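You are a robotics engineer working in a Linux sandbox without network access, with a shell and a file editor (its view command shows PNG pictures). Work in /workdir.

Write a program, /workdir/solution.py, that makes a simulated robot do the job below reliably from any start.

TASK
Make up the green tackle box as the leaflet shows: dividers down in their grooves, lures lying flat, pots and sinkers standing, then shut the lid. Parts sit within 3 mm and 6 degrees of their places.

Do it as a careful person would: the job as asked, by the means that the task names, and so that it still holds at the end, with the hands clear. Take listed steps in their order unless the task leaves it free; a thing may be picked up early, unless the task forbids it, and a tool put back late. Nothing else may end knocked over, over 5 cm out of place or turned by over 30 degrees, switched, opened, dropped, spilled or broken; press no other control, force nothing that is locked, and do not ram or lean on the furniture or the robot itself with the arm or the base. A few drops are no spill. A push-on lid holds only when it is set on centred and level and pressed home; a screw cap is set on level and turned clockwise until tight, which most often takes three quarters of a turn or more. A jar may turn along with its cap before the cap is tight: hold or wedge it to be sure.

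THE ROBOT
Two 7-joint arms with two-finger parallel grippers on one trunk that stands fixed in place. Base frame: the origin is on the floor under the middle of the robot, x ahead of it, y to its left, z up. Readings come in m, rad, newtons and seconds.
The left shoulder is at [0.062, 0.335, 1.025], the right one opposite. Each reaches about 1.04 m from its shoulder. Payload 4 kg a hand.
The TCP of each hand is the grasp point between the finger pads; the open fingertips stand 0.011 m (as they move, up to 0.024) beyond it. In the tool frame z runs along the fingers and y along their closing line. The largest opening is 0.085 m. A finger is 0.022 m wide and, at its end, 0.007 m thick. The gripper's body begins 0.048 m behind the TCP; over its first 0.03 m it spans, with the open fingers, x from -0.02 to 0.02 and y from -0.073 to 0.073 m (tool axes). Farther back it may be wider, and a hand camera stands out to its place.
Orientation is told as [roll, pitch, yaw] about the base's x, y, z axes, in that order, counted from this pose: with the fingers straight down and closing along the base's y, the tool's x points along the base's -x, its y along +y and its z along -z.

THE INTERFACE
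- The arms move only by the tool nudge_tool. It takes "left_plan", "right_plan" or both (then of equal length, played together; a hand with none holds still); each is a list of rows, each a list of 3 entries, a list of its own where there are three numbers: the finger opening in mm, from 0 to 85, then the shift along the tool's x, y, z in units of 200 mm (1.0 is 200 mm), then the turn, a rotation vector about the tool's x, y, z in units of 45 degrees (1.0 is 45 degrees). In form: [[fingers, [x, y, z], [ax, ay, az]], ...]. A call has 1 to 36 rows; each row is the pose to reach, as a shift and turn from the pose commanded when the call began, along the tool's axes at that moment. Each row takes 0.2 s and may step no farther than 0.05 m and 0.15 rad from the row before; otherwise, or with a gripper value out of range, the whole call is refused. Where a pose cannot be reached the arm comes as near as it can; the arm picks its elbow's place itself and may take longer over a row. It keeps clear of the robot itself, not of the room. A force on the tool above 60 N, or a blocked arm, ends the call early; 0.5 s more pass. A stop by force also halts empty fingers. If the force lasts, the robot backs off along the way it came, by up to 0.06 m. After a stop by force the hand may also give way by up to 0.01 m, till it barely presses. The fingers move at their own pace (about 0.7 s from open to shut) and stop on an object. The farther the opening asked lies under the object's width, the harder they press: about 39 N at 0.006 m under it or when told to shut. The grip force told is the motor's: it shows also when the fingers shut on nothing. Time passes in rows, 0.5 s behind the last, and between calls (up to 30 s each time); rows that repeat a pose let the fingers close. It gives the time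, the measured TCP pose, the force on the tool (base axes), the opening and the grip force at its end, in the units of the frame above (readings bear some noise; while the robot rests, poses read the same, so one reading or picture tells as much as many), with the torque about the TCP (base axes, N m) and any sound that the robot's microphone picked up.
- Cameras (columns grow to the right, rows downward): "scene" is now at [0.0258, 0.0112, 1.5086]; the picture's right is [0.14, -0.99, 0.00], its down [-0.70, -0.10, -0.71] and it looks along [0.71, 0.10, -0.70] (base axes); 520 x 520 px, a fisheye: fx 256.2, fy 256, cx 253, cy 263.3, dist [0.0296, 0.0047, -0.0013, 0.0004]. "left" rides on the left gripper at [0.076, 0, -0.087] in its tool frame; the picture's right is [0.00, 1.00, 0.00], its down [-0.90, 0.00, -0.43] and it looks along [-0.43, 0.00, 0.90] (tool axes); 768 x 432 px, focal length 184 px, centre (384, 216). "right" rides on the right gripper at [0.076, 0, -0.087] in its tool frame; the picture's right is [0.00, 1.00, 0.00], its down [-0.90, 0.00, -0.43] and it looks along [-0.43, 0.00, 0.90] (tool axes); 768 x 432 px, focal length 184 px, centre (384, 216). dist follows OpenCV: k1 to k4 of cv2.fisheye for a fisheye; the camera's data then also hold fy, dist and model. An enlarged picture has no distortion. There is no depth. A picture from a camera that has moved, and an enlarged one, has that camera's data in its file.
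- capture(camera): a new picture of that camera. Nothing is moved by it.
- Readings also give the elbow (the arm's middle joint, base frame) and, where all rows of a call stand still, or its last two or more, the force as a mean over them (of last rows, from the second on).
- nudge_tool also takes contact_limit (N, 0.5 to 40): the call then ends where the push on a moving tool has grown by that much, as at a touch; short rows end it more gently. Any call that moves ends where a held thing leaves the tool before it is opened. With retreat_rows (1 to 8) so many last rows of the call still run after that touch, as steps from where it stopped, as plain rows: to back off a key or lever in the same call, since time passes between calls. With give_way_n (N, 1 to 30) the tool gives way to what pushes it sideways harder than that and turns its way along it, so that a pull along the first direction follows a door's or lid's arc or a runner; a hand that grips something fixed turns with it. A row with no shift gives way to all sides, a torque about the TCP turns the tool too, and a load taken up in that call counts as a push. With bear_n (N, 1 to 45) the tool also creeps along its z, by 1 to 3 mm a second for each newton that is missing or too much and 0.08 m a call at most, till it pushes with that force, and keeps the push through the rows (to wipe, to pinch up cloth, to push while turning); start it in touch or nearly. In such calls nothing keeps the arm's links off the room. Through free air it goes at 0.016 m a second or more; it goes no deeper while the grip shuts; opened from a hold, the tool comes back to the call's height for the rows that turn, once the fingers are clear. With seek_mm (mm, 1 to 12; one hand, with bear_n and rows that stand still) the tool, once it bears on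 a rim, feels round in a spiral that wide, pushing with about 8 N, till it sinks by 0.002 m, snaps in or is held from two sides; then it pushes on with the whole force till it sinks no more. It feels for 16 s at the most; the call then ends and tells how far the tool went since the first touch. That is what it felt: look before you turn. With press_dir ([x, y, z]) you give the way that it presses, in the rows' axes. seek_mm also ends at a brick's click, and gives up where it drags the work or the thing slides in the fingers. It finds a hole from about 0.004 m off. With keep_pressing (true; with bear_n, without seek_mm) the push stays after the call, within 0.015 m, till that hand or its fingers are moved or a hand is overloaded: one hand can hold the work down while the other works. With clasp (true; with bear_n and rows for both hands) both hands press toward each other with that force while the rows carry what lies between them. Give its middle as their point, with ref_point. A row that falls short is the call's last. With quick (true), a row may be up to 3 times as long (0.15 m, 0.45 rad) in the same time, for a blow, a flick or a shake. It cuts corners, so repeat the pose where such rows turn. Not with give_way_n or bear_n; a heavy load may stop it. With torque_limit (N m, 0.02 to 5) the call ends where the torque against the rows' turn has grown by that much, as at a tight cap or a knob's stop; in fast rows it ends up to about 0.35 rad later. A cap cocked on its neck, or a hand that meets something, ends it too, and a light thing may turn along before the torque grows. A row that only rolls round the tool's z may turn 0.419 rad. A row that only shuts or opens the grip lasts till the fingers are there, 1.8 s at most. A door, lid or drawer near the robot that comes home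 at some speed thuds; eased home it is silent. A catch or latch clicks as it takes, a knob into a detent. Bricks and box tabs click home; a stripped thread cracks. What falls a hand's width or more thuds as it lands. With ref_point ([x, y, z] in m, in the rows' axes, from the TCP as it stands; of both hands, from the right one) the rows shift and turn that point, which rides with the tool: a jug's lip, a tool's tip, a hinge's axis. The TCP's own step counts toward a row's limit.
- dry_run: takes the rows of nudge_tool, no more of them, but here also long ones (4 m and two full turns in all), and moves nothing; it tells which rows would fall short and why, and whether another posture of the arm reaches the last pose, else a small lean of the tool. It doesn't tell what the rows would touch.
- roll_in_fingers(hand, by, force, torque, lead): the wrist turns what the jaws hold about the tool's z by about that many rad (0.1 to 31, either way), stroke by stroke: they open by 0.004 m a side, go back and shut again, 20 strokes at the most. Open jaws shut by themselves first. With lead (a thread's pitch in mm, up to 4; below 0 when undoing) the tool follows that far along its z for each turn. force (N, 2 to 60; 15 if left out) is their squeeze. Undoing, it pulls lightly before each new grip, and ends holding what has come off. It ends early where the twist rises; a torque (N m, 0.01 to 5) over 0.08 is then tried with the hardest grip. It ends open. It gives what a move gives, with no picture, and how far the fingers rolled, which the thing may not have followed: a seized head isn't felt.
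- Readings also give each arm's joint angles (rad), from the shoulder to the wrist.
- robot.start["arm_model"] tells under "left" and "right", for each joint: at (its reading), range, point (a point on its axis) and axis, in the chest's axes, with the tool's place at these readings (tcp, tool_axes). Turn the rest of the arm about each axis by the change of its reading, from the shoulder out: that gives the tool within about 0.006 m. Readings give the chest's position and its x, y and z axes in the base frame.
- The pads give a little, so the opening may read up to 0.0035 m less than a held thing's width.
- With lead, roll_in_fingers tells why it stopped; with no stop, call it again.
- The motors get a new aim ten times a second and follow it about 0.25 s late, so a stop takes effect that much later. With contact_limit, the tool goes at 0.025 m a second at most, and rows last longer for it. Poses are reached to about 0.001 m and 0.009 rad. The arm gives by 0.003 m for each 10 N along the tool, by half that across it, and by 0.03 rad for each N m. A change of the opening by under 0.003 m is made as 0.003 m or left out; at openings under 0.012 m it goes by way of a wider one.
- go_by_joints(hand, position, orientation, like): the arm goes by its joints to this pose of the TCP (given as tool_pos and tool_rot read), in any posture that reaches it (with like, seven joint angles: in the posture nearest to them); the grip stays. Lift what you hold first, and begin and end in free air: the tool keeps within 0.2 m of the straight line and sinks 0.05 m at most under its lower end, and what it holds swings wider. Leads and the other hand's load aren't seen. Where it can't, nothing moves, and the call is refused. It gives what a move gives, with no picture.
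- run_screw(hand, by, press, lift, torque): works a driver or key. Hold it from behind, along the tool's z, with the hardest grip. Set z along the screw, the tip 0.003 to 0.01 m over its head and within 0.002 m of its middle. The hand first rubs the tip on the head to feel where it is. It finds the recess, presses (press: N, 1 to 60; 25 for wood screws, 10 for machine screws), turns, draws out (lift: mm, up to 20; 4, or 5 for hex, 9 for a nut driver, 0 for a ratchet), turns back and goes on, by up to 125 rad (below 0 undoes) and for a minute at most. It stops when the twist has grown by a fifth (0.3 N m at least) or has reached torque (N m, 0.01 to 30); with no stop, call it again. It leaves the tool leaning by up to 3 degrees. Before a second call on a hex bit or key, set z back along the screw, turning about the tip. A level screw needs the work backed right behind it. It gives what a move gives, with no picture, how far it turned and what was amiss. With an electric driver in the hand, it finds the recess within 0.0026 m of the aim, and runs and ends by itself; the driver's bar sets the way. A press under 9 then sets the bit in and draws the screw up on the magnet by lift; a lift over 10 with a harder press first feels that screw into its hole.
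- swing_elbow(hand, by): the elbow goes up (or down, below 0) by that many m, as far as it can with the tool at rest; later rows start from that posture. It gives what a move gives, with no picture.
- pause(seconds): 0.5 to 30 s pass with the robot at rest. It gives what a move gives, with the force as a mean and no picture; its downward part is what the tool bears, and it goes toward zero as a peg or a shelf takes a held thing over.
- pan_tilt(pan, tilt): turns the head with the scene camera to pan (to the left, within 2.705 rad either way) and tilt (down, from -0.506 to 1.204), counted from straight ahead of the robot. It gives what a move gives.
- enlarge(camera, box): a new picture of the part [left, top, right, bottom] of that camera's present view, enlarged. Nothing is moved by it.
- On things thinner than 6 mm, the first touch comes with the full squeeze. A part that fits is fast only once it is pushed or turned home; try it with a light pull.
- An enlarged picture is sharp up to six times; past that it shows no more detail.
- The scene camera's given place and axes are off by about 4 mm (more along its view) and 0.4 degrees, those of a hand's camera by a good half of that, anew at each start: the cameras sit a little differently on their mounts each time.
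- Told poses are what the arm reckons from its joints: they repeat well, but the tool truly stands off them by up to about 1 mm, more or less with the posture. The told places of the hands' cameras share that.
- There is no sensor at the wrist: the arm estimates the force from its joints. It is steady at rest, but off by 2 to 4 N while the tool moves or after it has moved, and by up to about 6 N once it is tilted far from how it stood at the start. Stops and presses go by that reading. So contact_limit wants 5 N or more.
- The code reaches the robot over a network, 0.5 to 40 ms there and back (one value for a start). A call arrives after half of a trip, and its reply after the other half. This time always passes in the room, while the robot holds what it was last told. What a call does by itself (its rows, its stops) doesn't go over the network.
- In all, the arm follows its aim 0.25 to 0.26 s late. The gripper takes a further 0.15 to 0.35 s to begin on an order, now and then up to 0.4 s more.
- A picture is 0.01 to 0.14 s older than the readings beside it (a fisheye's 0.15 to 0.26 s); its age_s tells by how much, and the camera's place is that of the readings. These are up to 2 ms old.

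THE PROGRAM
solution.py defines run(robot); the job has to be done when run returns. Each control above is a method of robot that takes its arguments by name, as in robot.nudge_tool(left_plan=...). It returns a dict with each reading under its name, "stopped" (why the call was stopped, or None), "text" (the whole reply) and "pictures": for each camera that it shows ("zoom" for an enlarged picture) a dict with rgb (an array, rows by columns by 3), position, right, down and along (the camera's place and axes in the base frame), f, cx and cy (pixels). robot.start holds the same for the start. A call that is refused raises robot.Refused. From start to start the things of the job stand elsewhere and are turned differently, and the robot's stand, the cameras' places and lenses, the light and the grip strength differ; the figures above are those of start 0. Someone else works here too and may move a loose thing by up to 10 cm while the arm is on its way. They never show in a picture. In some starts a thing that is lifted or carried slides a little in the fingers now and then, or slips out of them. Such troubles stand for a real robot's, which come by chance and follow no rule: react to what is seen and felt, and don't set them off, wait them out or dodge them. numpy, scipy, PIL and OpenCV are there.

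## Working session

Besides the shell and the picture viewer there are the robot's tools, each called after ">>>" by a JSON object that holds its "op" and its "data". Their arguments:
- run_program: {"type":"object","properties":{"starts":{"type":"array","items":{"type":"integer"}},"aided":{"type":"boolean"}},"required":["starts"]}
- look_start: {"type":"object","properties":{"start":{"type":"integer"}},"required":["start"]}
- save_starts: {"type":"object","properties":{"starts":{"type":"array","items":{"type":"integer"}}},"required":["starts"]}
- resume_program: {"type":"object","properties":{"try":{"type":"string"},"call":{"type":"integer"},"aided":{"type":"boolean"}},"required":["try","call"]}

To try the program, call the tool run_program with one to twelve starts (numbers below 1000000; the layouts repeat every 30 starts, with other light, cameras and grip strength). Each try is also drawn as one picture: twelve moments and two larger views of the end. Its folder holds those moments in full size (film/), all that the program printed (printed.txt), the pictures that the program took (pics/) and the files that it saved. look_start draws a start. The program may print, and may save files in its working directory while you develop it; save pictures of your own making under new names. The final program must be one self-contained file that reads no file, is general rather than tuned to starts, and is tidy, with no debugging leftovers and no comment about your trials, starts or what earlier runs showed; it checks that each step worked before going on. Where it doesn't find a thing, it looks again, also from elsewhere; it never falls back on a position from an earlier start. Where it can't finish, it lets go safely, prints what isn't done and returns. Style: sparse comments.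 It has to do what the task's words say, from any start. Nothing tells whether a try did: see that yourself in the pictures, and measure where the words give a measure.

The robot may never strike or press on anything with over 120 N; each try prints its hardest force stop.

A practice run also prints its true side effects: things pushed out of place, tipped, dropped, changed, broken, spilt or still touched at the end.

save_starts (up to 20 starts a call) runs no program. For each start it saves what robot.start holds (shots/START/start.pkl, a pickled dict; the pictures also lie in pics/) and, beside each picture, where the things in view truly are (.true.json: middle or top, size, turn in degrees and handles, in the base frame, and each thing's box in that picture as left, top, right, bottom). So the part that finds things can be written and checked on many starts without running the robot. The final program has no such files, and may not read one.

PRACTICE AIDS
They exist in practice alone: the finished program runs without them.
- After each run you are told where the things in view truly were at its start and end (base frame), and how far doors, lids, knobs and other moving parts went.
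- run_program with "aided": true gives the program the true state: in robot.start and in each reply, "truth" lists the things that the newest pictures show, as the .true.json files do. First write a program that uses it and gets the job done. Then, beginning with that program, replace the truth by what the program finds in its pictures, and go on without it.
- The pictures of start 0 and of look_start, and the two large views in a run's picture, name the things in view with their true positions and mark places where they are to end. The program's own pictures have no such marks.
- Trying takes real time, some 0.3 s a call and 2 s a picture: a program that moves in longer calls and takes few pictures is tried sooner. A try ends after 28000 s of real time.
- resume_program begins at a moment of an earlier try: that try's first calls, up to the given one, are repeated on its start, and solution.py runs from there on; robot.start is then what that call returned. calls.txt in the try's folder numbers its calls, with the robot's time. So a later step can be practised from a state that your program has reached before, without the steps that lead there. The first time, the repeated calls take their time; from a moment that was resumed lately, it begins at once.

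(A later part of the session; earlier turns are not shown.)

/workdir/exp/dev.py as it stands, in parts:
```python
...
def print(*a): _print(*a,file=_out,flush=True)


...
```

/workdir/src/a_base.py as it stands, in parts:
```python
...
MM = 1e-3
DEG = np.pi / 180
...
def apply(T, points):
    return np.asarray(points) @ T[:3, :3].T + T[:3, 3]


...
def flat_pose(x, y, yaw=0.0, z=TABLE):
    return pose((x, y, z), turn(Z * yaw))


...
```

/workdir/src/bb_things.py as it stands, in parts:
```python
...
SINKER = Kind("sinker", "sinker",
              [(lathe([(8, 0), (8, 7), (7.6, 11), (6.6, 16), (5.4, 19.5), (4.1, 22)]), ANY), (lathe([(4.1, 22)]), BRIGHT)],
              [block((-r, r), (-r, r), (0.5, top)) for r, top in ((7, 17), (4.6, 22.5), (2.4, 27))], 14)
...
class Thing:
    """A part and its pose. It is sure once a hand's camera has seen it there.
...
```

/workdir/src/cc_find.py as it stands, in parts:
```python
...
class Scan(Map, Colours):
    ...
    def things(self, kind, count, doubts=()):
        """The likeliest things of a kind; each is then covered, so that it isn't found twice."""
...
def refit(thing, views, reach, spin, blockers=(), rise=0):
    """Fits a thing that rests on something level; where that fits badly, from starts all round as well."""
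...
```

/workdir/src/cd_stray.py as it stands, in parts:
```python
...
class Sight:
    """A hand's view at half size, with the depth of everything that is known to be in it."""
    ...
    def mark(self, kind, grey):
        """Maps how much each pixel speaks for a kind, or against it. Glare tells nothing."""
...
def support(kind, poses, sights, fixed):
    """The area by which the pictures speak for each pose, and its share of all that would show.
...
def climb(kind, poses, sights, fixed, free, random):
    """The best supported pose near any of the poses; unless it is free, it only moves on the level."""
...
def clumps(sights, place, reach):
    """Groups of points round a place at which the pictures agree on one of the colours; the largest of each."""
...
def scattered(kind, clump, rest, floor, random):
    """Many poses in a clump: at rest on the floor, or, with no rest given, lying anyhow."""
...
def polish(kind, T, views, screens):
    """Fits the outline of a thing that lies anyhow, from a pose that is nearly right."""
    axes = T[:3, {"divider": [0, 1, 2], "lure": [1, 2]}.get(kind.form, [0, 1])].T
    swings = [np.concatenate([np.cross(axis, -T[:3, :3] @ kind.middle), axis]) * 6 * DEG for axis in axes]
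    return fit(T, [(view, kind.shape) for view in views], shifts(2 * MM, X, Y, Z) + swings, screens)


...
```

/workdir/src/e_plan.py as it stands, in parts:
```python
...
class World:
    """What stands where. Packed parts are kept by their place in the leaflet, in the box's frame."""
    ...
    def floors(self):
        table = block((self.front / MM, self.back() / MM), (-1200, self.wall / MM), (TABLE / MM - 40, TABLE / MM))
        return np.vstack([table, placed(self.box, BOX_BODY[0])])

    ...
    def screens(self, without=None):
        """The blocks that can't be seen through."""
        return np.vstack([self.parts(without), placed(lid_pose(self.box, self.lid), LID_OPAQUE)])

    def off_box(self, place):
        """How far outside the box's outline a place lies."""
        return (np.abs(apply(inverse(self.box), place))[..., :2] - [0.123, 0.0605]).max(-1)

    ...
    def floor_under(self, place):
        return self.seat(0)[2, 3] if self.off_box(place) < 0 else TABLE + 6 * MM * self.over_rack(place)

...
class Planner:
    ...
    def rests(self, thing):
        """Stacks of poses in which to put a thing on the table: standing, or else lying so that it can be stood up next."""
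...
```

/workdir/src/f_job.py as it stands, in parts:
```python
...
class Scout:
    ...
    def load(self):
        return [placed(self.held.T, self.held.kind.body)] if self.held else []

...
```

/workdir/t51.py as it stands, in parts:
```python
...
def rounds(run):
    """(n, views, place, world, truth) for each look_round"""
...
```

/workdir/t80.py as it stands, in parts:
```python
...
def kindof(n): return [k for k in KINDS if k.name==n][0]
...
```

```bash
cd /workdir && sed -n 300,338p src/e_plan.py; cat exp/dev.py; cat t80.py t98.py t50.py | head -150; ls runs | tail -15
```

```text
            poses, tools = np.tile(poses, (2, 1, 1)), np.tile(tools, (2, 1, 1))
        paths = np.repeat(tools[:, None], 6, axis=1)
        paths[..., :3, 3] += lifts[:, None] * np.array([1, 0.7, 0.45, 0.25, 0.1, 0])[:, None]
        gaps = np.array([clearance(placed(paths, gripper(min(85, hold.width + margin))).reshape(len(paths), -1, 16), fixed)
                         for margin in margins])
        tight = np.where(gaps > 0.2 * MM, 3 / (1 + np.abs(gaps) / MM) - 20 * gaps + 0.7 * np.arange(len(margins))[:, None], np.inf)
        price += tight.min(0)
        openings = np.minimum(85, hold.width + np.array(margins)[tight.argmin(0)])
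        for opening in set(openings):
            price[(openings == opening) & (clearance(placed(paths[:, 0], gripper(opening)), fixed) < 3 * MM)] = np.inf
        if body is not None:
            load = placed(paths[:, :3] @ inverse(hold.tool), body).reshape(len(paths), -1, 16)
            price[clearance(load, fixed) < -1.5 * MM] = np.inf
        free, found = np.flatnonzero(np.isfinite(price)), {}
        for hand in HANDS if len(free) else ():
            strain, q = self.postures(hand, paths[free][:, [0, -1]], fixed)
            best = (strain + price[free]).argmin()
            k = free[best]
            if np.isfinite(strain[best]):
                found[hand] = Stance(strain[best] + price[k], hand, hold, poses[k], openings[k], lifts[k], q[best])
        return found

    def puts(self, kind, hold, targets, fixed):
        boxed = self.world.off_box(targets[0, :3, 3]) < 0
        margin = {"divider": 6.5, "sinker": 4}.get(kind.form, 2) if boxed else 9
        return self.stances(hold, pose(boxed * hold.drop * Z) @ targets, (margin,), fixed, kind.body)

    def move(self, thing, choices, holds):
        """The cheapest stances in which one hand takes a thing and puts it down, or None.

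        Each choice is a stack of poses to put it in; a later one counts only if the earlier ones fail.
        """
        kind, fixed, picks = thing.kind, self.world.obstacles(thing), {}
        poses = spun(thing.T, 15 if kind.round else 180 if kind is DIVIDER else 360)
        first = np.array([hold.price + lean_price(poses @ hold.tool).min() for hold in holds])
        for targets in choices:
            bounds = first + [lean_price(targets @ hold.tool).min() for hold in holds]
            best, least = None, np.inf
            for k in np.argsort(bounds, kind="stable"):


import pickle, inspect, traceback, time
LOG = []
class Spy:
    """dev only: keeps pictures with readings and truth"""
    def __init__(s, robot):
        s.r = robot; s.start = robot.start; s.Refused = robot.Refused; s.last = robot.start; s.tag = ''; s.truth = robot.start.get('truth'); s.n = 0
        if not all(h in s.start['pictures'] for h in HANDS):
            s.start = dict(s.start, pictures={h: robot.capture(camera=h)['pictures'][h] for h in HANDS})
    def __getattr__(s, name):
        def call(**kw):
            r = getattr(s.r, name)(**kw); s.n += 1
            if r.get('truth'): s.truth = r['truth']
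            if name in ('enlarge', 'capture'):
                p = dict(list(r['pictures'].values())[0]); p['rgb'] = cv2.imencode('.png', p['rgb'])[1] if 'look_round' in str([f.function for f in inspect.stack(0)[:4]]) else cv2.imencode('.jpg', p['rgb'],[1,95])[1]
                f = sys._getframe(1); chain = []
                while f and len(chain) < 4: chain.append(f.f_code.co_name); f = f.f_back
                LOG.append(dict(pic=p, cam=kw['camera'], tag=s.tag, by=chain[1:], n=s.n, read={k: v for k, v in s.last.items() if k not in ('pictures', 'text', 'truth', 'arm_model')}, truth=r.get('truth')))
            else:
                s.last = r
                extra = [l for l in r['text'].split('\n') if not l.startswith(('stops so far','t:', 'left', 'right', 'chest', 'head', 'truth'))]
                if extra: print('   [%d %.0fs] %s' % (s.n, r['t'], ' | '.join(extra).replace('the force on the tool changed by as much as was asked','touch').split('; the commanded')[0][:140]))
            return r
        return call
    def save(s): pickle.dump(LOG, open('log.pkl', 'wb'))
    def things(s, name): return [t for t in s.truth if name in t['name']]
import sys

_fit=fit
def fit(T, sights, moves, blockers=()):
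    r=_fit(T, sights, moves, blockers)
    if LOG and LOG[-1].get('cam','scene')!='scene' and len(sights)==1:
        LOG[-1].setdefault('fits',[]).append(dict(T0=T,T=r[0],q=r[1],camera=sights[0][0].camera,blockers=[np.float32(b) for b in blockers],shape=[k.name for k in KINDS if k.shape is sights[0][1]] or sights[0][1]))
    return r

_print=print; _out=open('log.txt','w')
def print(*a): _print(*a,file=_out,flush=True)


def report(robot, job):
    robot.capture(camera='scene'); tr=robot.truth
    if not tr or job.world.box is None: return
    t=[t for t in tr if t['name'].endswith('tackle box')][0]
    B=job.world.box.copy(); B[:3,3]=[*t['centre'][:2],TABLE]
    out=[]
    for u in tr:
        p=apply(inverse(B),u['centre'])/MM
        if not any(k.name in u['name'] for k in KINDS) or 'holder' in u['name']: continue
        e=min([(p[:2]-[groove(n),r*ROW] for k,r,n in LEAFLET if k.name in u['name'])][0],key=np.linalg.norm)
        out.append(f"{u['name'].split()[1][:5]} {e[0]:.0f},{e[1]:.0f},z{p[2]:.0f},t{u['tilt']}"+(f",y{(u['yaw']-t['yaw']+90)%180-90:.0f}" if 'lure' in u['name'] else ''))
    print('END',' | '.join(out))

def brief(a,job):
    w=job.world
    if isinstance(a,Thing): return f"{a.kind.name}@{np.round(a.place,3)}"+(f" box{np.round(apply(inverse(w.box),a.place)/MM)}" if w.off_box(a.place)<0.03 else '')+('' if a.upright else f' tilt{np.arccos(np.clip(a.T[2,2],-1,1))/DEG:.0f}')
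    if isinstance(a,Stance): return f"{a.hand} p{a.price:.1f} w{a.hold.width} o{a.opening} lean{np.arccos(-(a.T@a.hold.tool)[2,2].clip(-1,1))/DEG:.0f}"
    if isinstance(a,np.ndarray) and a.size<4: return str(np.round(a,3))
    if isinstance(a,(int,str)): return str(a)
    return ''
def trace(cls,name,after=None):
    f=getattr(cls,name)
    def g(self,*a,**k):
        spy=self.rig.robot
        if not after: print(f"[{spy.n} {spy.last['t']:.0f}s] {name}",*[brief(x,self) for x in a])
        if name in('take','flatten'): spy.tag=a[0].kind.name
        r=f(self,*a,**k)
        if after: after(self,r,*a)
        return r
    setattr(cls,name,g)
for n in 'fetch turn_over survey confirm search inspect take put set_down coax shove prepare flatten draw_box lower_lid latch make_room clear check withdraw'.split(): trace(Job,n)
def truth_of(job,kind,place):
    c=[t for t in job.rig.robot.truth or [] if kind.name in t['name'] and 'holder' not in t['name']]
    return min(c,key=lambda t:np.linalg.norm(place-t['centre']),default=None)
def a_see(job,r,thing,*a):
    t=truth_of(job,thing.kind,thing.place)
    print(f"      see q{thing.quality:.2f}",*([np.round((thing.place-t['centre'])[:2]/MM,1),f"t{t['tilt']}"] if t else []))
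trace(Job,'see',a_see)
trace(Job,'see_roll',lambda job,r,*a:print(f'      roll {r/DEG:.1f}'))
_grip=Rig.grip
def grip(self,hand,opening):
    r=_grip(self,hand,opening)
    if sys._getframe(1).f_code.co_name=='pinch' and self.now[hand+'_grip_force']>0: print(f"      pinch {opening:.1f}->{r:.1f} {self.now[hand+'_grip_force']:.0f}N",np.round(self.now[hand+'_force']))
    return r
Rig.grip=grip
def a_book(job,r,thing,*a):
    w=job.world; s=min([s for s in range(15) if LEAFLET[s][0] is thing.kind],key=lambda s:apart(w.seat(s),thing.T)[0]); D=inverse(w.seat(s))@thing.T
    if w.off_box(thing.place)<0: print('      book',s,np.round(D[:3,3]/MM,1),round(np.arcsin(D[1,0])/DEG,1)*(not thing.kind.round),f'q{thing.quality:.2f}','LOOSE' if thing in w.loose else '')
trace(Job,'book',a_book)
def a_survey(job,r):
    w=job.world
    if not any('world0' in e for e in LOG): LOG.append(dict(world0=dict(front=w.front,wall=w.wall,box=w.box,lid=w.lid,rack=w.rack,cards=w.cards,loose=[(t.kind.name,t.T) for t in w.loose])))
trace(Job,'survey',a_survey)
trace(Job,'take_stock',lambda job,r,*a:print('      stock',r,'missing',[k.name for k in job.world.missing().elements()],'lid',job.world.lid and round(job.world.lid/DEG),' '.join(f'{t.kind.name[:3]}{t.quality:.2f}' for t in job.world.loose if t.kind is not DIVIDER)))
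_look_round=Job.look_round
def look_round(self,place,region,*a):
    v=_look_round(self,place,region,*a); w=self.world
    LOG.append(dict(round=[(x.camera,x.blockers) for x in v],place=place,truth=self.rig.robot.truth,tag='round',world=dict(front=w.front,wall=w.wall,box=w.box,lid=w.lid,rack=w.rack,cards=w.cards,packed=dict(w.packed),loose=[(t.kind.name,t.T,t.sure) for t in w.loose])))
    return v
Job.look_round=look_round
_locate=locate
def locate(kind,views,place,reach,world):
    t=time.time(); F=_locate(kind,views,place,reach,world)
    for r in F[:1]:
        u=truth_of(JOBS[-1],kind,r.place)
        print('      locate',kind.name,np.round(apply(inverse(world.box),r.place)/MM),f't{r.tilt/DEG:.0f} q{r.quality:.2f}',*(['err',np.round((r.place-u['centre'])/MM),f"t{u['tilt']}"] if u else []),f'{time.time()-t:.1f}s')
    if not F: print('      locate',kind.name,'-')
    return F
JOBS=[]
_init=Job.__init__
def init(self,robot): _init(self,robot); JOBS.append(self)
Job.__init__=init
_step=Job.step
def step(self):
    if self.rig.robot.last['t']>TMAX: raise Stuck('dev time limit')
    return _step(self)
Job.step=step; TMAX=2400
_cal=Rig.calibrate
def cal(self,h):
    r=_cal(self,h); print('cal',h,round(r[0],2),(r[1][:3,3]/MM).round(1)); return r
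Rig.calibrate=cal
_run=run
def run(robot):
    robot=Spy(robot)
    try:
        main(robot); report(robot,JOBS[-1])
    except Exception:
        print(traceback.format_exc())
    robot.save()
main=_run
_likeness=likeness
def likeness(a,b):
    r=_likeness(a,b); _out.write(f' like{r:.2f}'); return r
_approach=Rig.approach
def approach(self,hand,T,stride=0.02):
    try: return _approach(self,hand,T,stride)
    except Trouble:
        B=JOBS[-1].world.box; now=self.tool(hand)
        print('      blocked in',sys._getframe(1).f_code.co_name,'short',np.round((now-T)[:3,3]@B[:3,:3]/MM,1),'force',np.round(np.array(self.now[hand+'_force'])@B[:3,:3]),'tip',np.round(apply(inverse(B)@now,Z*tip_depth(self.width(hand))*MM)/MM,1),'w',round(self.width(hand),1)); raise
Rig.approach=approach
from t51 import *
def kindof(n): return [k for k in KINDS if k.name==n][0]
def faces_of(run):
    L=pickle.load(open(f'runs/{run}/log.pkl','rb')); F={}
    for e in L:
        if 'pic' in e and 'take' in e['by'] and e.get('fits') and isinstance(e['fits'][-1]['shape'],list) and isinstance(e['fits'][-1]['shape'][0],str):
            k=kindof(e['fits'][-1]['shape'][0])
            if k.form=='lure' and len(F.setdefault(k,[]))<2:
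                f=max(e['fits'],key=lambda f:f['q'])
                v=View(dict(e['pic'],rgb=cv2.imdecode(e['pic']['rgb'],1)),f['camera'])
                F[k].append((Thing(k,f['T']),v))
    return F
if __name__=='__main__':
    run='048_start143'; F=faces_of(run); rows=[]
    def im(p): return cv2.resize(np.clip(128+p*4000,0,255).astype(np.uint8),None,fx=2,fy=2)
    def pic(t,v): return cv2.resize(crop(v,v.rgb,t.around(0.004),pad=4),(260,160))
    def add(items):
        a=[np.dstack([im(speckles(t,v,np.zeros((0,16))))]*3) for t,v in items]; b=[pic(t,v) for t,v in items]
        while len(a)<4: a.append(a[0]*0); b.append(b[0]*0)
        rows.append(np.hstack(b)); rows.append(np.hstack(a))
    add(F[POPPER])
    for n,V,place,w,tr in rounds(run):
        if n in range(318,330) or n in range(582,592):
            t=locate(POPPER,V,place,0.024,w)[0]; add([(t,v) for v in V])
    cv2.imwrite('v.png',np.vstack(rows)[...,::-1])
from t80 import *
run=sys.argv[1]; kind=SINKER; lo,hi=eval(sys.argv[2])
for n,V,place,w,tr in rounds(run):
    if lo<=n<=hi and np.linalg.norm(V[0].eye-place)<0.2 and V[0].f>600:
        u=min([t for t in tr if 'sinker' in t['name']],key=lambda t:np.linalg.norm(place-t['centre'])); c=np.array(u['centre'])
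        if np.linalg.norm(c-place)>0.03: continue
        sights=[Sight(v,w) for v in V]
        grey=np.median(np.vstack([s.log[s.bare] for s in sights]+[sights[0].log[0]]),axis=0)
        for s in sights: s.mark(kind,grey)
        best=[]
        for cl in clumps(sights,place,0.024):
            middle,random=cl.mean(0),np.random.default_rng(0); floor=w.floor_under(middle); fixed=np.vstack([w.floors(),w.parts()]); fixed=fixed[outside(middle,fixed)<0.03]
            for rest,price in kind.rests[1:]+[(None,0.17)]:
                free=rest is None
                T=climb(kind,scattered(kind,cl,rest,floor,random),sights,fixed,free,random)
                a=np.ravel(support(kind,T[None],sights,fixed))
                T2,q=polish(kind,T,V,[w.screens()]) if free else refit(Thing(kind,T),V,2.5*MM,8*DEG,[w.screens()])
                t=Thing(kind,T2); e=np.linalg.norm(t.place-c)/MM
                if e<8: best.append(f"{'F' if free else 'R'} e{e:.0f} t{t.tilt/DEG:.0f} a{a[0]:.0f}/{a[1]:.2f}->{np.ravel(support(kind,T2[None],sights,fixed))[0]:.0f} q{q:.2f}")
        print(n,f"t{u['tilt']}",' | '.join(best[:4]),flush=True)
from t33 import *
def world0(run):
    d=[e for e in pickle.load(open(f'runs/{run}/log.pkl','rb')) if 'world0' in e][0]['world0']; w=World()
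    for k in 'front wall box lid rack cards'.split(): setattr(w,k,d[k])
    w.loose=[Thing([k for k in KINDS if k.name==n][0],T) for n,T in d['loose']]; return w
if __name__=='__main__':
    w=world0('030_start24'); P=Planner(FakeRig(),w)
    print(w.front,w.wall,w.box[:2,3],yaw_of(w.box)/DEG,w.lid/DEG,[(c[:2,3].round(2),round(yaw_of(c)/DEG)) for c in w.cards])
    print([(t.kind.name,t.place.round(3)) for t in w.loose if not P.gets(t)],[s for s in range(15) if not P.ahead(s).reaches(s)])
    cov=[t for t in w.loose if not P.gets(t)]
    for T in P.box_places(unit(w.box[:3,3]-cov[0].place),0.046):
        Q=P.supposing(box=T); print((T-w.box)[:2,3].round(3),[Q.gets(t) for t in cov],[s for s in range(15) if not Q.ahead(s).reaches(s)],bool(Q.lid_way()))
def world_at(run,n):
    L=pickle.load(open(f'runs/{run}/log.pkl','rb')); last=0; out=None
    for e in L:
        last=e.get('n',last)
        if 'round' in e and last<=n: out=e
    d=out['world']; w=World()
    for k in 'front wall box lid rack cards packed'.split(): setattr(w,k,d[k])
    w.loose=[Thing([k for k in KINDS if k.name==n][0],T,sure=s) for n,T,s in d['loose']]; return w,out
057_start210
057_start211
058_start211
059_start205
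059_start209
059_start211
059_start212
059_start213
059_start214
059_start215
059_start216
059_start217
059_start218
059_start219
059_start220
```

```bash
cd /workdir && grep -n -i "sinker" runs/059_start220/log.txt | cut -c1-170 | sed -n 1,140p
```

```text
5:[22 23s] confirm sinker@[ 0.337 -0.256  0.747] tilt101
6:      locate sinker [ 197. -292.   11.] t0 q0.64 err [ 0.  0. -2.] t0 16.6s
404:[1012 1167s] take sinker@[ 0.552 -0.116  0.751] right p0.7 w16.3 o33.3 lean45
411:[1042 1213s] take sinker@[ 0.52  -0.241  0.751] right p1.0 w16.3 o33.3 lean45
418:[1071 1243s] take sinker@[ 0.34  -0.255  0.751] right p1.1 w16.3 o33.3 lean45
427:[1092 1279s] confirm sinker@[ 0.472 -0.151  0.751]
428:      locate sinker -
432:      locate sinker [ 206. -121.   12.] t64 q0.49 err [-6.  1.  5.] t101 6.4s
433:[1117 1331s] confirm sinker@[ 0.73  -0.165  0.747] tilt101
434:      locate sinker -
437:[1133 1358s] confirm sinker@[0.255 0.576 0.751]
438:      locate sinker -
441:[1151 1389s] confirm sinker@[0.346 0.18  0.747] box[-127.   -3.    8.] tilt101
442:      locate sinker -
445:[1167 1421s] confirm sinker@[0.357 0.252 0.747] tilt101
446:      locate sinker -
449:[1188 1455s] confirm sinker@[0.699 0.578 0.747] tilt101
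451:      stock True missing ['sinker'] lid 125 
453:      locate sinker [62. 11. 13.] t116 q0.59 err [-27.   3.  -3.] t0 4.6s
454:      locate sinker -
455:      locate sinker [62. 11. 13.] t116 q0.59 err [-27.   3.  -3.] t0 4.3s
471:      locate sinker -
473:      locate sinker -
475:      locate sinker -
477:      locate sinker -
479:      locate sinker [  4. -54.  16.] t54 q0.56 err [-115.    4.   -1.] t0 5.6s
480:      locate sinker -
481:      locate sinker [  4. -54.  16.] t54 q0.56 err [-115.    4.   -1.] t0 10.4s
483:      locate sinker [ 206. -124.   11.] t63 q0.46 err [-7. -1.  4.] t101 3.7s
484:      locate sinker -
485:      locate sinker [ 206. -124.   11.] t63 q0.46 err [-7. -1.  4.] t101 4.0s
487:      locate sinker -
489:      locate sinker [ 511. -354.   15.] t73 q0.46 err [  19. -383.    8.] t101 4.6s
490:      locate sinker -
491:      locate sinker [ 511. -354.   15.] t73 q0.46 err [  19. -383.    8.] t101 5.6s
493:      locate sinker -
495:      locate sinker -
497:      locate sinker -
499:      locate sinker [ 207. -116.    7.] t101 q0.55 err [-0.  3.  0.] t101 4.3s
501:      locate sinker [ 210. -121.    7.] t101 q0.55 err [-2. -2.  0.] t101 4.8s
503:      locate sinker [ 512. -352.    7.] t101 q0.47 err [  21. -382.    0.] t101 4.4s
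504:      locate sinker -
505:      locate sinker [ 512. -352.    7.] t101 q0.47 err [  21. -382.    0.] t101 4.3s
507:      locate sinker -
509:      locate sinker -
511:      locate sinker -
513:      locate sinker -
515:      locate sinker -
517:      locate sinker -
519:      locate sinker [80. 11. 15.] t54 q0.58 err [-16. -10.  -1.] t0 4.9s
520:      locate sinker -
521:      locate sinker [80. 11. 15.] t54 q0.58 err [-16. -10.  -1.] t0 4.9s
537:      locate sinker -
539:      locate sinker [ 59. 178.   7.] t78 q0.43 err [ 97. 114.  -9.] t0 3.9s
540:      locate sinker -
541:      locate sinker [ 59. 178.   7.] t78 q0.43 err [ 97. 114.  -9.] t0 3.8s
543:      locate sinker -
545:      locate sinker -
547:      locate sinker -
549:      locate sinker [ 205. -126.    5.] t100 q0.43 err [-9. -2. -1.] t101 3.7s
550:      locate sinker -
551:      locate sinker [ 205. -126.    5.] t100 q0.43 err [-9. -2. -1.] t101 3.7s
553:      locate sinker -
555:      locate sinker [ 510. -355.   12.] t76 q0.42 err [  18. -382.    5.] t101 2.9s
556:      locate sinker -
557:      locate sinker [ 510. -355.   12.] t76 q0.42 err [  18. -382.    5.] t101 3.3s
558:Stopped: dev time limit. Not done: sinker, shutting the lid.
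```

```bash
cd /workdir && sed -n 416,452p runs/059_start220/log.txt | cut -c1-200; cat t51.py | head -40; cat > t102.py <<'E'
from t80 import *
run='059_start220'
rows=[]
for n,V,place,w,tr in rounds(run):
    if n>1085 and np.linalg.norm(place[:2]-[0.481,-0.15])<0.03:
        u=min([t for t in tr if 'sinker' in t['name']],key=lambda t:np.linalg.norm(place-t['centre'])); c=np.array(u['centre'])
        print(n,place.round(3),c,u['tilt'],u['yaw'],[round(v.f) for v in V],[round(np.linalg.norm(v.eye-place),2) for v in V])
        sights=[Sight(v,w) for v in V]
        grey=np.median(np.vstack([s.log[s.bare] for s in sights]+[sights[0].log[0]]),axis=0)
        for s in sights: s.mark(SINKER,grey)
        if len(rows)<4:
            rows.append(np.hstack([cv2.resize(v.rgb,(384,216)) for v in V]))
            rows.append(np.hstack([cv2.resize(np.dstack([128+127*s.marks[0],128+127*s.marks[1],128+127*s.marks[0]]).astype(np.uint8),(384,216)) for s in sights]))
cv2.imwrite('v.png',np.vstack(rows)[...,::-1])
E
python t102.py
```

```text
      see q0.69 [-0.2 -0.7] t0
      book 13 [ 0.2  0.5 -0. ] -0.0 q0.69 
[1071 1243s] take sinker@[ 0.34  -0.255  0.751] right p1.1 w16.3 o33.3 lean45
      see q0.70 [ 0.1 -0.2] t0
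      see q0.65 [ 0.4 -0.2] t0
      pinch 10.8->16.0 18N [1. 1. 0.]
[1082 1269s] put right p2.9 w16.3 o20.3 lean45
   [1084 1275s] stopped (right hand): the held thing left the tool
Looking again: stopped (right hand): the held thing left the tool; the commanded pose is now the measured one
[1085 1276s] survey
      stock True missing [] lid 125 sin0.52
[1092 1279s] confirm sinker@[ 0.472 -0.151  0.751]
      locate sinker -
[1102 1303s] survey
      stock True missing [] lid 125 sin0.35
[1109 1309s] search [ 0.339 -0.113  0.75 ]
      locate sinker [ 206. -121.   12.] t64 q0.49 err [-6.  1.  5.] t101 6.4s
[1117 1331s] confirm sinker@[ 0.73  -0.165  0.747] tilt101
      locate sinker -
[1126 1353s] survey
      stock True missing [] lid 125 sin0.32
[1133 1358s] confirm sinker@[0.255 0.576 0.751]
      locate sinker -
[1144 1384s] survey
      stock True missing [] lid 125 sin0.25
[1151 1389s] confirm sinker@[0.346 0.18  0.747] box[-127.   -3.    8.] tilt101
      locate sinker -
[1160 1412s] survey
      stock True missing [] lid 125 sin0.37
[1167 1421s] confirm sinker@[0.357 0.252 0.747] tilt101
      locate sinker -
[1180 1446s] survey
      stock True missing [] lid 125 sin0.26
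[1188 1455s] confirm sinker@[0.699 0.578 0.747] tilt101
[1189 1455s] survey
      stock True missing ['sinker'] lid 125 
[1196 1458s] inspect
from t33 import *
def rounds(run):
    """(n, views, place, world, truth) for each look_round"""
    L=pickle.load(open(f'runs/{run}/log.pkl','rb')); pics=[]
    for e in L:
        if 'pic' in e: pics.append(e)
        if 'round' in e and e['round']:
            d=e['world']; w=World()
            for k in 'front wall box lid rack cards packed'.split(): setattr(w,k,d[k])
            w.loose=[Thing([k for k in KINDS if k.name==n][0],T,sure=s) for n,T,s in d['loose']]
            V=[View(dict(p['pic'],rgb=cv2.imdecode(p['pic']['rgb'],1)),*c) for p,c in zip(pics[-4:],e['round'])]
            yield pics[-1]['n'],V,e['place'],w,e['truth']
1101 [ 0.472 -0.151  0.751] [ 0.481 -0.15   0.747] 101 -61.0 [793, 785, 785, 779] [np.float64(0.17), np.float64(0.17), np.float64(0.17), np.float64(0.17)]
1285 [ 0.474 -0.151  0.751] [ 0.481 -0.15   0.747] 101 -61.0 [801, 766, 933, 860] [np.float64(0.17), np.float64(0.17), np.float64(0.17), np.float64(0.17)]
1521 [ 0.472 -0.152  0.746] [ 0.481 -0.15   0.747] 101 -61.0 [806, 891, 785, 774] [np.float64(0.17), np.float64(0.17), np.float64(0.17), np.float64(0.17)]
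```

View /workdir/v.png

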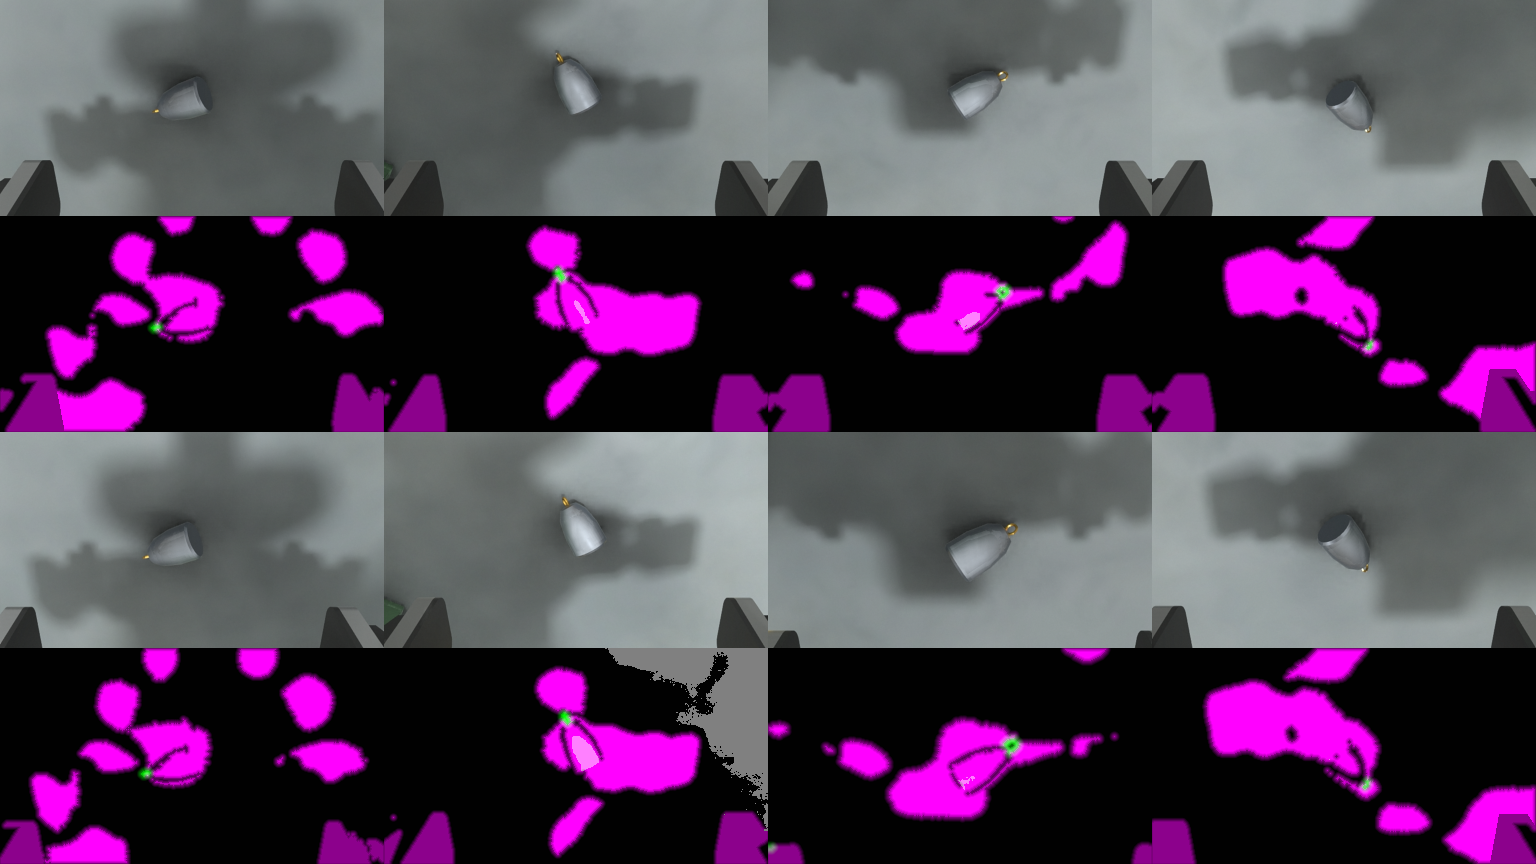

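```bash
cd /workdir && cat src/c_see.py | sed -n 60,149p; cat > t102.py <<'E'
from t80 import *
run='059_start220'; kind=SINKER
for n,V,place,w,tr in rounds(run):
    if n>1085 and np.linalg.norm(place[:2]-[0.481,-0.15])<0.03:
        u=min([t for t in tr if 'sinker' in t['name']],key=lambda t:np.linalg.norm(place-t['centre'])); c=np.array(u['centre'])
        sights=[Sight(v,w) for v in V]
        grey=np.median(np.vstack([s.log[s.bare] for s in sights]+[sights[0].log[0]]),axis=0)
        for s in sights: s.mark(SINKER,grey)
        fixed=w.floors()
        import time; t0=time.time()
        F=[refit(Thing(kind,flat_pose(*c[:2],a*DEG)@kind.fallen),V,2.5*MM,8*DEG,[w.screens()]) for a in range(0,360,15)]
        print(time.time()-t0,np.round([f[1] for f in F],2))
        T,q=max(F,key=lambda f:f[1]); print(' truth-started',q,(Thing(kind,T).place-c).round(4),support(kind,T[None],sights,fixed))
        for cl in clumps(sights,place,0.024):
            middle,random=cl.mean(0),np.random.default_rng(0); floor=w.floor_under(middle)
            print(' clump',len(cl),((middle-c)/MM).round(), 'ring',((middle-apply(T,25*MM*Z))/MM).round())
            for rest,price in kind.rests[1:]+[(None,0.17)]:
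                free=rest is None
                T1=climb(kind,scattered(kind,cl,rest,floor,random),sights,fixed,free,random)
                a=np.ravel(support(kind,T1[None],sights,fixed))
                T2,q=polish(kind,T1,V,[w.screens()]) if free else refit(Thing(kind,T1),V,2.5*MM,8*DEG,[w.screens()])
                print('    ','F' if free else 'R',((Thing(kind,T1).place-c)/MM).round(),round(np.arccos(T1[:3,2]@T[:3,2])/DEG),a.round(2),round(q,2))
E
python t102.py
```

```text
    """Visible points on the outlines of a shape's convex pieces, their outward normals and cues."""
    found = []
    for cloud, cue in shape:
        points = apply(T, cloud)
        pixels = view.project(points)
        ring = cv2.convexHull(pixels.astype(np.float32), returnPoints=False)[:, 0]
        ring = np.append(ring, ring[0])
        sides = np.diff(pixels[ring], axis=0)
        length = np.concatenate([[0], np.cumsum(np.linalg.norm(sides, axis=1))])
        count = int(np.clip(length[-1] / spacing, 16, 120))
        at = np.interp((np.arange(count) + 0.5) / count * length[-1], length, np.arange(len(ring)))
        k, part = np.minimum(at.astype(int), len(sides) - 1), at[:, None] % 1
        found.append(np.hstack([points[ring[k]] * (1 - part) + points[ring[k + 1]] * part,
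                                unit(sides[k, ::-1] * [1, -1]), np.tile(cue, (count, 1))]))
    found = np.vstack(found)
    found = found[view.inside(view.project(found[:, :3]))]
    own = [placed(T, DIVIDER.body)] if shape is DIVIDER.shape else []
    found = found[~hidden(view.eye, found[:, :3], np.vstack([view.blockers, *blockers, *own]))]
    return found[:, :3], found[:, 3:5], found[:, 5:]


def edge_profiles(T, sights, moves, blockers, span):
    """Edge strength across the outline, and how far each move carries each outline point (pixels)."""
    parts = []
    for view, shape in sights:
        points, normals, cues = outline(T, shape, view, blockers)
        pixels = view.project(points)
        steps = moves[:, None, :3] + np.cross(moves[:, None, 3:], points - T[:3, 3])
        J = ((view.project(points + 1e-3 * steps) - pixels) * normals).sum(2).T * 1e3
        parts.append((view, pixels, normals, cues, J))
    J = np.vstack([part[4] for part in parts])
    if len(J) < 8:
        return None, None
    half = int(min(np.linalg.norm(J, axis=1).max() * span * 1.3, 150)) + 6
    across = np.arange(-half - 1, half + 2)
    strengths = []
    for view, pixels, normals, cues, _ in parts:
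        if len(pixels):
            colours = view.sample(pixels[:, None] + normals[:, None] * across[:, None])
            drop = colours[:, :-2] - colours[:, 2:]
            strengths.append(np.where(cues.any(1)[:, None], (drop * cues[:, None]).sum(2), np.abs(drop).mean(2)))
    return np.vstack(strengths), J


def fit(T, sights, moves, blockers=()):
    """Moves T, within about one of each of the moves, until each (view, shape) of sights agrees.

    A move is a shift and a turn about T's origin. Returns the pose and the share of its outline seen.
    """
    moves, random = np.array(moves, float), np.random.default_rng(0)
    total = np.zeros(len(moves))
    for span in (1.0, 0.25, 0, 0, 0):
        strength, J = edge_profiles(T, sights, moves, blockers, span)
        if strength is None:
            return T, 0.0
        half, rows = strength.shape[1] // 2, np.arange(len(J))
        crest = strength >= ndimage.maximum_filter1d(strength, 3)
        score = np.maximum(strength - 0.015, 0) * crest
        score = score / (score + 0.04)
        if span:
            best, radius = np.zeros((1, len(moves))), span
            pace = np.median(np.linalg.norm(J, axis=1))
            while radius == span or radius * pace > 1.5:
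                near = ndimage.maximum_filter1d(score, 2 * int(max(1, radius * pace / 7)) + 1)
                tries = best[random.integers(len(best), size=1500)]
                tries += radius * random.uniform(-1, 1, tries.shape)
                lines = best[0] + np.kron(np.eye(len(moves)), np.linspace(-span, span, 61)[:, None])
                tries = np.vstack([best, tries, lines])
                columns = np.clip(np.rint(tries @ J.T).astype(int) + half, 0, 2 * half)
                value = near[rows, columns].mean(1) - 0.01 * ((total + tries) ** 2).sum(1)
                best, radius = tries[np.argsort(-value)[:12]], radius / 2.5
            step = best[0]
        else:
            at = half - 3 + np.argmax(score[:, half - 3:half + 4] * np.hanning(13)[3:10], axis=1)
            before, here, after = (strength[rows, at + k] for k in (-1, 0, 1))
            miss = at - half + np.clip((after - before) / np.maximum(4 * here - 2 * before - 2 * after, 1e-6), -0.5, 0.5)
            weight = score[rows, at] / (1 + (miss / 1.2) ** 2)
            step = np.linalg.solve((J.T * weight) @ J + 4 * np.eye(len(moves)), (J.T * weight) @ miss - 4 * total)
        total += step
        twist = step @ moves
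        T = pose(T[:3, 3] + twist[:3], turn(twist[3:]) @ T[:3, :3])
    return T, float((score[rows, at] / (1 + (miss / 2.5) ** 4)).mean())


def shifts(size, *directions):
    return [np.concatenate([d * size, np.zeros(3)]) for d in directions]


def turns(size, *axes):
    return [np.concatenate([np.zeros(3), a * size]) for a in axes]
1.3076720237731934 [0.51 0.51 0.36 0.27 0.23 0.18 0.25 0.19 0.2  0.21 0.3  0.24 0.31 0.33 0.33 0.31 0.23 0.19 0.19 0.24 0.23 0.24 0.26 0.4 ]
 truth-started 0.5098143278893869 [-0.0017 -0.0002  0.0003] (array([152.25180171]), array([0.61020084]))
 clump 573 [-14.  -1.   7.] ring [-26.  -3.   9.]
     R [-12.  -3.   0.] 22 [161.57   0.63] 0.24
     F [-11.  -2.   1.] 26 [182.3    0.64] 0.26
1.4474897384643555 [0.48 0.48 0.37 0.31 0.21 0.23 0.24 0.14 0.21 0.22 0.29 0.31 0.3  0.31 0.31 0.26 0.23 0.19 0.19 0.23 0.18 0.22 0.23 0.38]
 truth-started 0.48367567825794905 [-0.0021 -0.0002  0.0003] (array([144.91776624]), array([0.5784342]))
 clump 494 [-11.  -3.   3.] ring [-22.  -5.   5.]
     R [-13.  -4.   0.] 24 [171.14   0.67] 0.2
     F [-11.  -3.   2.] 18 [185.41   0.65] 0.2
 clump 103 [-23.   8.  26.] ring [-34.   6.  29.]
     R [-13.  -4.   0.] 24 [171.13   0.67] 0.2
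     F [-12.  -5.   2.] 29 [179.1    0.64] 0.17
 clump 5 [  8. -25.  44.] ring [ -3. -27.  46.]
     R [-13.  -4.   0.] 25 [170.86   0.67] 0.21
     F [  7. -31.  45.] 112 [-39.39  -0.7 ] 0.04
 clump 4 [12.  2. -3.] ring [ 0.  0. -0.]
     R [-13.  -4.   0.] 24 [171.12   0.67] 0.2
     F [-4. -2.  1.] 13 [182.84   0.66] 0.51
1.34492826461792 [0.5  0.51 0.37 0.27 0.26 0.15 0.22 0.18 0.22 0.21 0.28 0.31 0.34 0.33 0.33 0.24 0.21 0.2  0.19 0.23 0.23 0.24 0.25 0.35]
 truth-started 0.5095559890535976 [-0.002  -0.0003  0.0003] (array([151.71525756]), array([0.61153171]))
 clump 590 [-14.  -3.   6.] ring [-25.  -4.   8.]
     R [-14.  -6.   0.] 20 [161.27   0.63] 0.16
     F [-4. -1.  1.] 14 [185.06   0.68] 0.5
```

```bash
cd /workdir && cat t95.py; cat t33.py | head -30; nproc; free -g | head -2; du -sh runs; ls runs/*/log.pkl | wc -l
```

```text
from t80 import *
import time,multiprocessing as mp
D=pickle.load(open('boxrounds.pkl','rb'))
def case(i):
    run,n,P,place,d,tr=D[i]; w=World(); vars(w).update(d); w.packed=dict(w.packed)
    w.loose=[Thing(kindof(k),T,sure=s) for k,T,s in d['loose']]
    return run,n,P,place,w,tr
def unknown(w,tr,place):
    return [t for t in tr if 'sinker' in t['name'] and np.linalg.norm((place-t['centre'])[:2])<0.16 and all(np.linalg.norm(k.place-t['centre'])>0.008 for k in w.things() if k.kind is SINKER)]
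def views(P): return [View(dict(p,rgb=cv2.imdecode(p['rgb'],1)),c,b) for p,c,b in P]
def one(i):
    run,n,P,place,w,tr=case(i); V=views(P); U=unknown(w,tr,place)
    T,q=fit(w.box,[(v,BOX_SHAPE) for v in V],shifts(14*MM,X,Y)+shifts(2*MM,Z)+turns(84*MM,Z))
    close=V[0].f>600 and np.linalg.norm(V[0].eye-place)<0.2
    if q>0.4 and not close: w.move_box(T)
    t0=time.time(); F=locate(SINKER,V,place,0.024 if close else 0.17,w); S=[t for t in tr if 'sinker' in t['name']]
    s=f"{run} {n} {'close' if close else 'far'} "+' '.join(f"U{np.round(apply(inverse(w.box),np.array(u['centre']))/MM)}t{u['tilt']}" for u in U)
    kind='miss' if U else 'none'
    if F:
        f=F[0]; u=min(S,key=lambda t:np.linalg.norm(f.place-t['centre']),default=None); e=np.linalg.norm(f.place-u['centre'])/MM if u else 999
        kind='false' if e>15 else 'good' if e<5 and abs(f.tilt/DEG-u['tilt'])<25 else 'rough'
        s+=f" -> {np.round(apply(inverse(w.box),f.place)/MM)} t{f.tilt/DEG:.0f} q{f.quality:.2f} e{e:.0f}"
    return kind,s
if __name__=='__main__':
    idx=[]
    for i in range(len(D)):
        run,n,P,place,w,tr=case(i); U=unknown(w,tr,place)
        boxed=[u for u in U if w.off_box(np.array(u['centre']))<0]
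        if (boxed if sys.argv[1]=='pos' else (not U and i%int(sys.argv[1])==0)): idx.append(i)
    print(len(idx),'cases',flush=True); C=Counter()
    with mp.Pool(2) as p:
        for kind,s in p.imap(one,idx):
            C[kind]+=1
            if kind not in('none','good'): print(kind,s,flush=True)
    print(C)
from t0 import *
class FakeRig:
    def __init__(s):
        st=pickle.load(open('shots/0/start.pkl','rb')); s.chains={h:Chain(st,h) for h in HANDS}; s.q={h:PARKED.copy() for h in HANDS}
    def joints(s,h): return s.q[h]
    def width(s,h): return 20
def surveyed(run):
    L=[e for e in load(run) if 'pic' in e and e['cam']=='scene'][1:7]
    S=Scout.__new__(Scout); S.world=World(); S.doubts=[]; S.take_stock(Scan([View(e['pic']) for e in L])); return S.world
if __name__=='__main__':
    w=surveyed('027_start24'); rig=FakeRig(); P=Planner(rig,w)
    print(w.front,w.wall,w.box[:2,3],yaw_of(w.box)/DEG,[(c[:2,3].round(2),round(yaw_of(c)/DEG)) for c in w.cards])
    for s in range(3): w.packed[s]=inverse(w.box)@w.seat(s)
    th=min(w.loose,key=lambda t:np.linalg.norm(t.place-[0.399,0.258,0.761]))
    for s in (3,4,5):
        m=P.pack(th,s); print(s,w.seat(s)[:2,3],m and (m.price,m.pick.hand,m.pick.q.round(2),m.put.q.round(2)))
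    m=P.pack(th,3); ch=rig.chains['right']
    for q in (PARKED,m.pick.q):
        T,l=ch.links(q); b=np.concatenate([l,placed(T,gripper(20))],1); print(T[0,:3,3].round(2),clearance(b,w.blocks()),clearance(b,P.other_arm('right'),0.2))
    print(rig.chains['left'].links(PARKED)[0][0,:3,3])
    for s in np.linspace(0,1,11):
        T,l=ch.links(PARKED+s*(m.pick.q-PARKED)); b=np.concatenate([l,placed(T,gripper(20))],1); print(T[0,:3,3].round(2),clearance(b,w.blocks()),clearance(b,P.other_arm('right'),0.2))
2
               total        used        free      shared  buff/cache   available
Mem:               3           0           3           0           0           3
14G	runs
141
```

```bash
cd /workdir && ls -la boxrounds.pkl; cat > t103.py <<'E'
from t80 import *
import glob
out=[]; neg=[]
for f in sorted(glob.glob('runs/*/log.pkl')):
    run=f.split('/')[1]
    try: L=pickle.load(open(f,'rb'))
    except Exception as e: continue
    pics=[]; k=0; kn=0
    for e in L:
        if 'pic' in e: pics.append(e)
        if 'round' in e and e['round'] and e.get('truth') and 'world' in e:
            d=e['world']; w=World(); vars(w).update(d)
            try: w.loose=[Thing(kindof(k_),T,sure=s) for k_,T,s in d['loose']]
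            except Exception: continue
            place=e['place']; P=[(p['pic'],*c) for p,c in zip(pics[-4:],e['round'])]
            close=P[0][0]['f']>600 and np.linalg.norm(P[0][1][:3,3]-place)<0.2
            U=[t for t in e['truth'] if 'sinker' in t['name'] and np.linalg.norm((place-t['centre'])[:2])<(0.024 if close else 0.15) and w.off_box(np.array(t['centre']))>0.003 and all(np.linalg.norm(x.place-t['centre'])>0.015 for x in w.things() if x.kind is SINKER and x.sure)]
            if U and k<3: out.append((run,pics[-1]['n'],P,place,d,e['truth'])); k+=1; print(run,pics[-1]['n'],close,[(u['tilt'],np.round(u['centre'],3)) for u in U])
            elif not U and w.off_box(place)>0.05 and kn<1 and not any('sinker' in t['name'] and np.linalg.norm((place-t['centre'])[:2])<0.2 and all(np.linalg.norm(x.place-t['centre'])>0.015 for x in w.things() if x.kind is SINKER) for t in e['truth']): neg.append((run,pics[-1]['n'],P,place,d,e['truth'])); kn+=1
pickle.dump((out,neg),open('tablerounds.pkl','wb')); print(len(out),len(neg))
E
python t103.py 2>&1 | tail -90; ls -la tablerounds.pkl
```

```text
-rw-r--r-- 1 agent agent 1217639678 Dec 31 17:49 boxrounds.pkl
025_start14 115 False [(0, array([0.431, 0.112, 0.753]))]
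025_start14 160 False [(0, array([0.431, 0.112, 0.753]))]
025_start14 168 False [(0, array([0.431, 0.112, 0.753]))]
025_start2 325 False [(0, array([ 0.537, -0.193,  0.753])), (0, array([ 0.492, -0.187,  0.753]))]
025_start2 376 False [(0, array([ 0.537, -0.193,  0.753]))]
025_start2 384 False [(0, array([ 0.765, -0.326,  0.753]))]
025_start24 190 False [(0, array([ 0.403, -0.289,  0.753]))]
025_start24 198 False [(0, array([ 0.403, -0.289,  0.753]))]
025_start24 243 False [(0, array([ 0.611, -0.212,  0.753])), (0, array([ 0.691, -0.198,  0.753]))]
026_start5 183 False [(0, array([ 0.465, -0.113,  0.753]))]
026_start5 209 False [(0, array([ 0.465, -0.113,  0.753]))]
026_start5 298 False [(0, array([ 0.465, -0.113,  0.753]))]
029_start2 273 False [(0, array([0.742, 0.121, 0.757]))]
030_start21 461 False [(0, array([ 0.488, -0.167,  0.753]))]
030_start8 58 True [(0, array([ 0.352, -0.15 ,  0.753]))]
037_start8 76 True [(0, array([ 0.352, -0.15 ,  0.753]))]
038_start121 87 False [(0, array([0.445, 0.09 , 0.753]))]
038_start122 489 True [(101, array([ 0.75 , -0.306,  0.747]))]
038_start122 645 False [(101, array([ 0.764, -0.326,  0.747]))]
038_start123 30 False [(0, array([0.645, 0.016, 0.753]))]
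038_start123 41 False [(0, array([0.645, 0.016, 0.753]))]
038_start123 69 False [(0, array([ 0.634, -0.251,  0.753]))]
038_start124 568 True [(101, array([ 0.457, -0.353,  0.747]))]
040_start122 88 True [(101, array([ 0.744, -0.295,  0.747]))]
040_start124 71 True [(101, array([ 0.489, -0.277,  0.747]))]
040_start124 257 True [(101, array([ 0.519, -0.191,  0.747]))]
040_start125 240 True [(101, array([ 0.358, -0.12 ,  0.747]))]
040_start125 343 True [(101, array([ 0.393, -0.091,  0.747]))]
040_start125 642 True [(101, array([ 0.412, -0.338,  0.747]))]
042_start126 31 False [(0, array([ 0.491, -0.151,  0.753]))]
042_start128 32 True [(0, array([ 0.352, -0.15 ,  0.753]))]
042_start128 767 False [(90, array([ 0.317, -0.074,  0.748]))]
042_start128 776 True [(90, array([ 0.317, -0.074,  0.748]))]
042_start129 341 False [(0, array([ 0.46 , -0.022,  0.753]))]
042_start130 608 False [(0, array([ 0.34 , -0.255,  0.753]))]
042_start130 817 False [(0, array([ 0.34 , -0.255,  0.753]))]
042_start130 1011 False [(0, array([ 0.34 , -0.255,  0.753]))]
048_start132 31 False [(0, array([ 0.505, -0.141,  0.753])), (0, array([ 0.61 , -0.111,  0.753]))]
048_start132 495 False [(0, array([ 0.611, -0.111,  0.753]))]
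048_start132 533 False [(101, array([ 0.701, -0.046,  0.747]))]
048_start134 58 False [(0, array([0.431, 0.112, 0.753]))]
048_start134 66 False [(0, array([0.431, 0.112, 0.753]))]
048_start134 413 False [(0, array([0.431, 0.112, 0.753]))]
048_start135 31 False [(0, array([ 0.513, -0.183,  0.753])), (0, array([ 0.442, -0.285,  0.753]))]
048_start135 41 True [(0, array([ 0.513, -0.183,  0.753]))]
048_start138 48 True [(0, array([ 0.299, -0.085,  0.753]))]
048_start138 412 False [(0, array([0.416, 0.01 , 0.753]))]
048_start138 442 False [(0, array([0.416, 0.01 , 0.753]))]
048_start139 42 True [(0, array([ 0.746, -0.365,  0.753]))]
048_start143 31 True [(0, array([ 0.334, -0.161,  0.753]))]
048_start143 428 True [(0, array([ 0.341, -0.086,  0.753]))]
049_start145 930 True [(101, array([ 0.429, -0.241,  0.747]))]
049_start145 975 True [(101, array([ 0.533, -0.039,  0.747]))]
049_start146 139 False [(0, array([ 0.582, -0.25 ,  0.753])), (0, array([ 0.697, -0.328,  0.753]))]
049_start147 645 False [(0, array([ 0.519, -0.15 ,  0.753]))]
049_start147 711 False [(0, array([ 0.519, -0.15 ,  0.753]))]
049_start147 761 False [(0, array([ 0.519, -0.15 ,  0.753])), (0, array([ 0.62 , -0.231,  0.753]))]
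049_start151 193 False [(0, array([0.445, 0.09 , 0.753]))]
049_start151 233 False [(0, array([0.445, 0.09 , 0.753]))]
049_start151 478 False [(0, array([0.445, 0.09 , 0.753]))]
049_start152 511 False [(0, array([ 0.537, -0.193,  0.753])), (0, array([ 0.492, -0.187,  0.753]))]
049_start153 32 False [(0, array([0.645, 0.016, 0.753]))]
049_start153 126 False [(0, array([ 0.634, -0.251,  0.753]))]
049_start153 221 False [(0, array([0.645, 0.016, 0.753]))]
049_start155 65 False [(0, array([ 0.465, -0.112,  0.753]))]
049_start155 144 False [(0, array([ 0.465, -0.112,  0.753]))]
049_start155 266 False [(0, array([ 0.465, -0.112,  0.753]))]
051_start156 31 False [(0, array([ 0.491, -0.15 ,  0.753]))]
051_start156 912 False [(0, array([ 0.335, -0.17 ,  0.753]))]
051_start156 974 False [(0, array([ 0.335, -0.17 ,  0.753]))]
051_start159 543 False [(0, array([ 0.46 , -0.022,  0.753]))]
051_start159 567 False [(0, array([ 0.46 , -0.022,  0.753]))]
051_start159 576 False [(0, array([ 0.46 , -0.022,  0.753])), (0, array([ 0.575, -0.155,  0.753]))]
051_start161 616 True [(0, array([ 0.688, -0.118,  0.753]))]
059_start205 348 False [(0, array([ 0.444, -0.108,  0.753]))]
059_start209 376 False [(0, array([0.377, 0.147, 0.753]))]
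059_start209 444 False [(0, array([0.377, 0.147, 0.753])), (0, array([ 0.381, -0.008,  0.753]))]
059_start209 496 False [(0, array([ 0.483, -0.049,  0.753])), (0, array([0.377, 0.147, 0.753])), (0, array([ 0.381, -0.008,  0.753]))]
059_start213 32 False [(0, array([0.645, 0.016, 0.753]))]
059_start213 42 False [(0, array([0.645, 0.016, 0.753]))]
059_start216 31 False [(0, array([ 0.335, -0.17 ,  0.753]))]
059_start216 41 False [(0, array([ 0.491, -0.151,  0.753]))]
059_start216 57 True [(0, array([ 0.557, -0.346,  0.753]))]
059_start219 92 False [(0, array([ 0.46 , -0.022,  0.753]))]
059_start219 122 False [(0, array([ 0.46 , -0.022,  0.753]))]
059_start219 151 False [(0, array([ 0.46 , -0.022,  0.753]))]
059_start220 31 True [(0, array([ 0.34 , -0.255,  0.753]))]
059_start220 1101 True [(101, array([ 0.481, -0.15 ,  0.747]))]
059_start220 1117 False [(101, array([ 0.481, -0.15 ,  0.747]))]
89 49
-rw-r--r-- 1 agent agent 217372961 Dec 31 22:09 tablerounds.pkl
```

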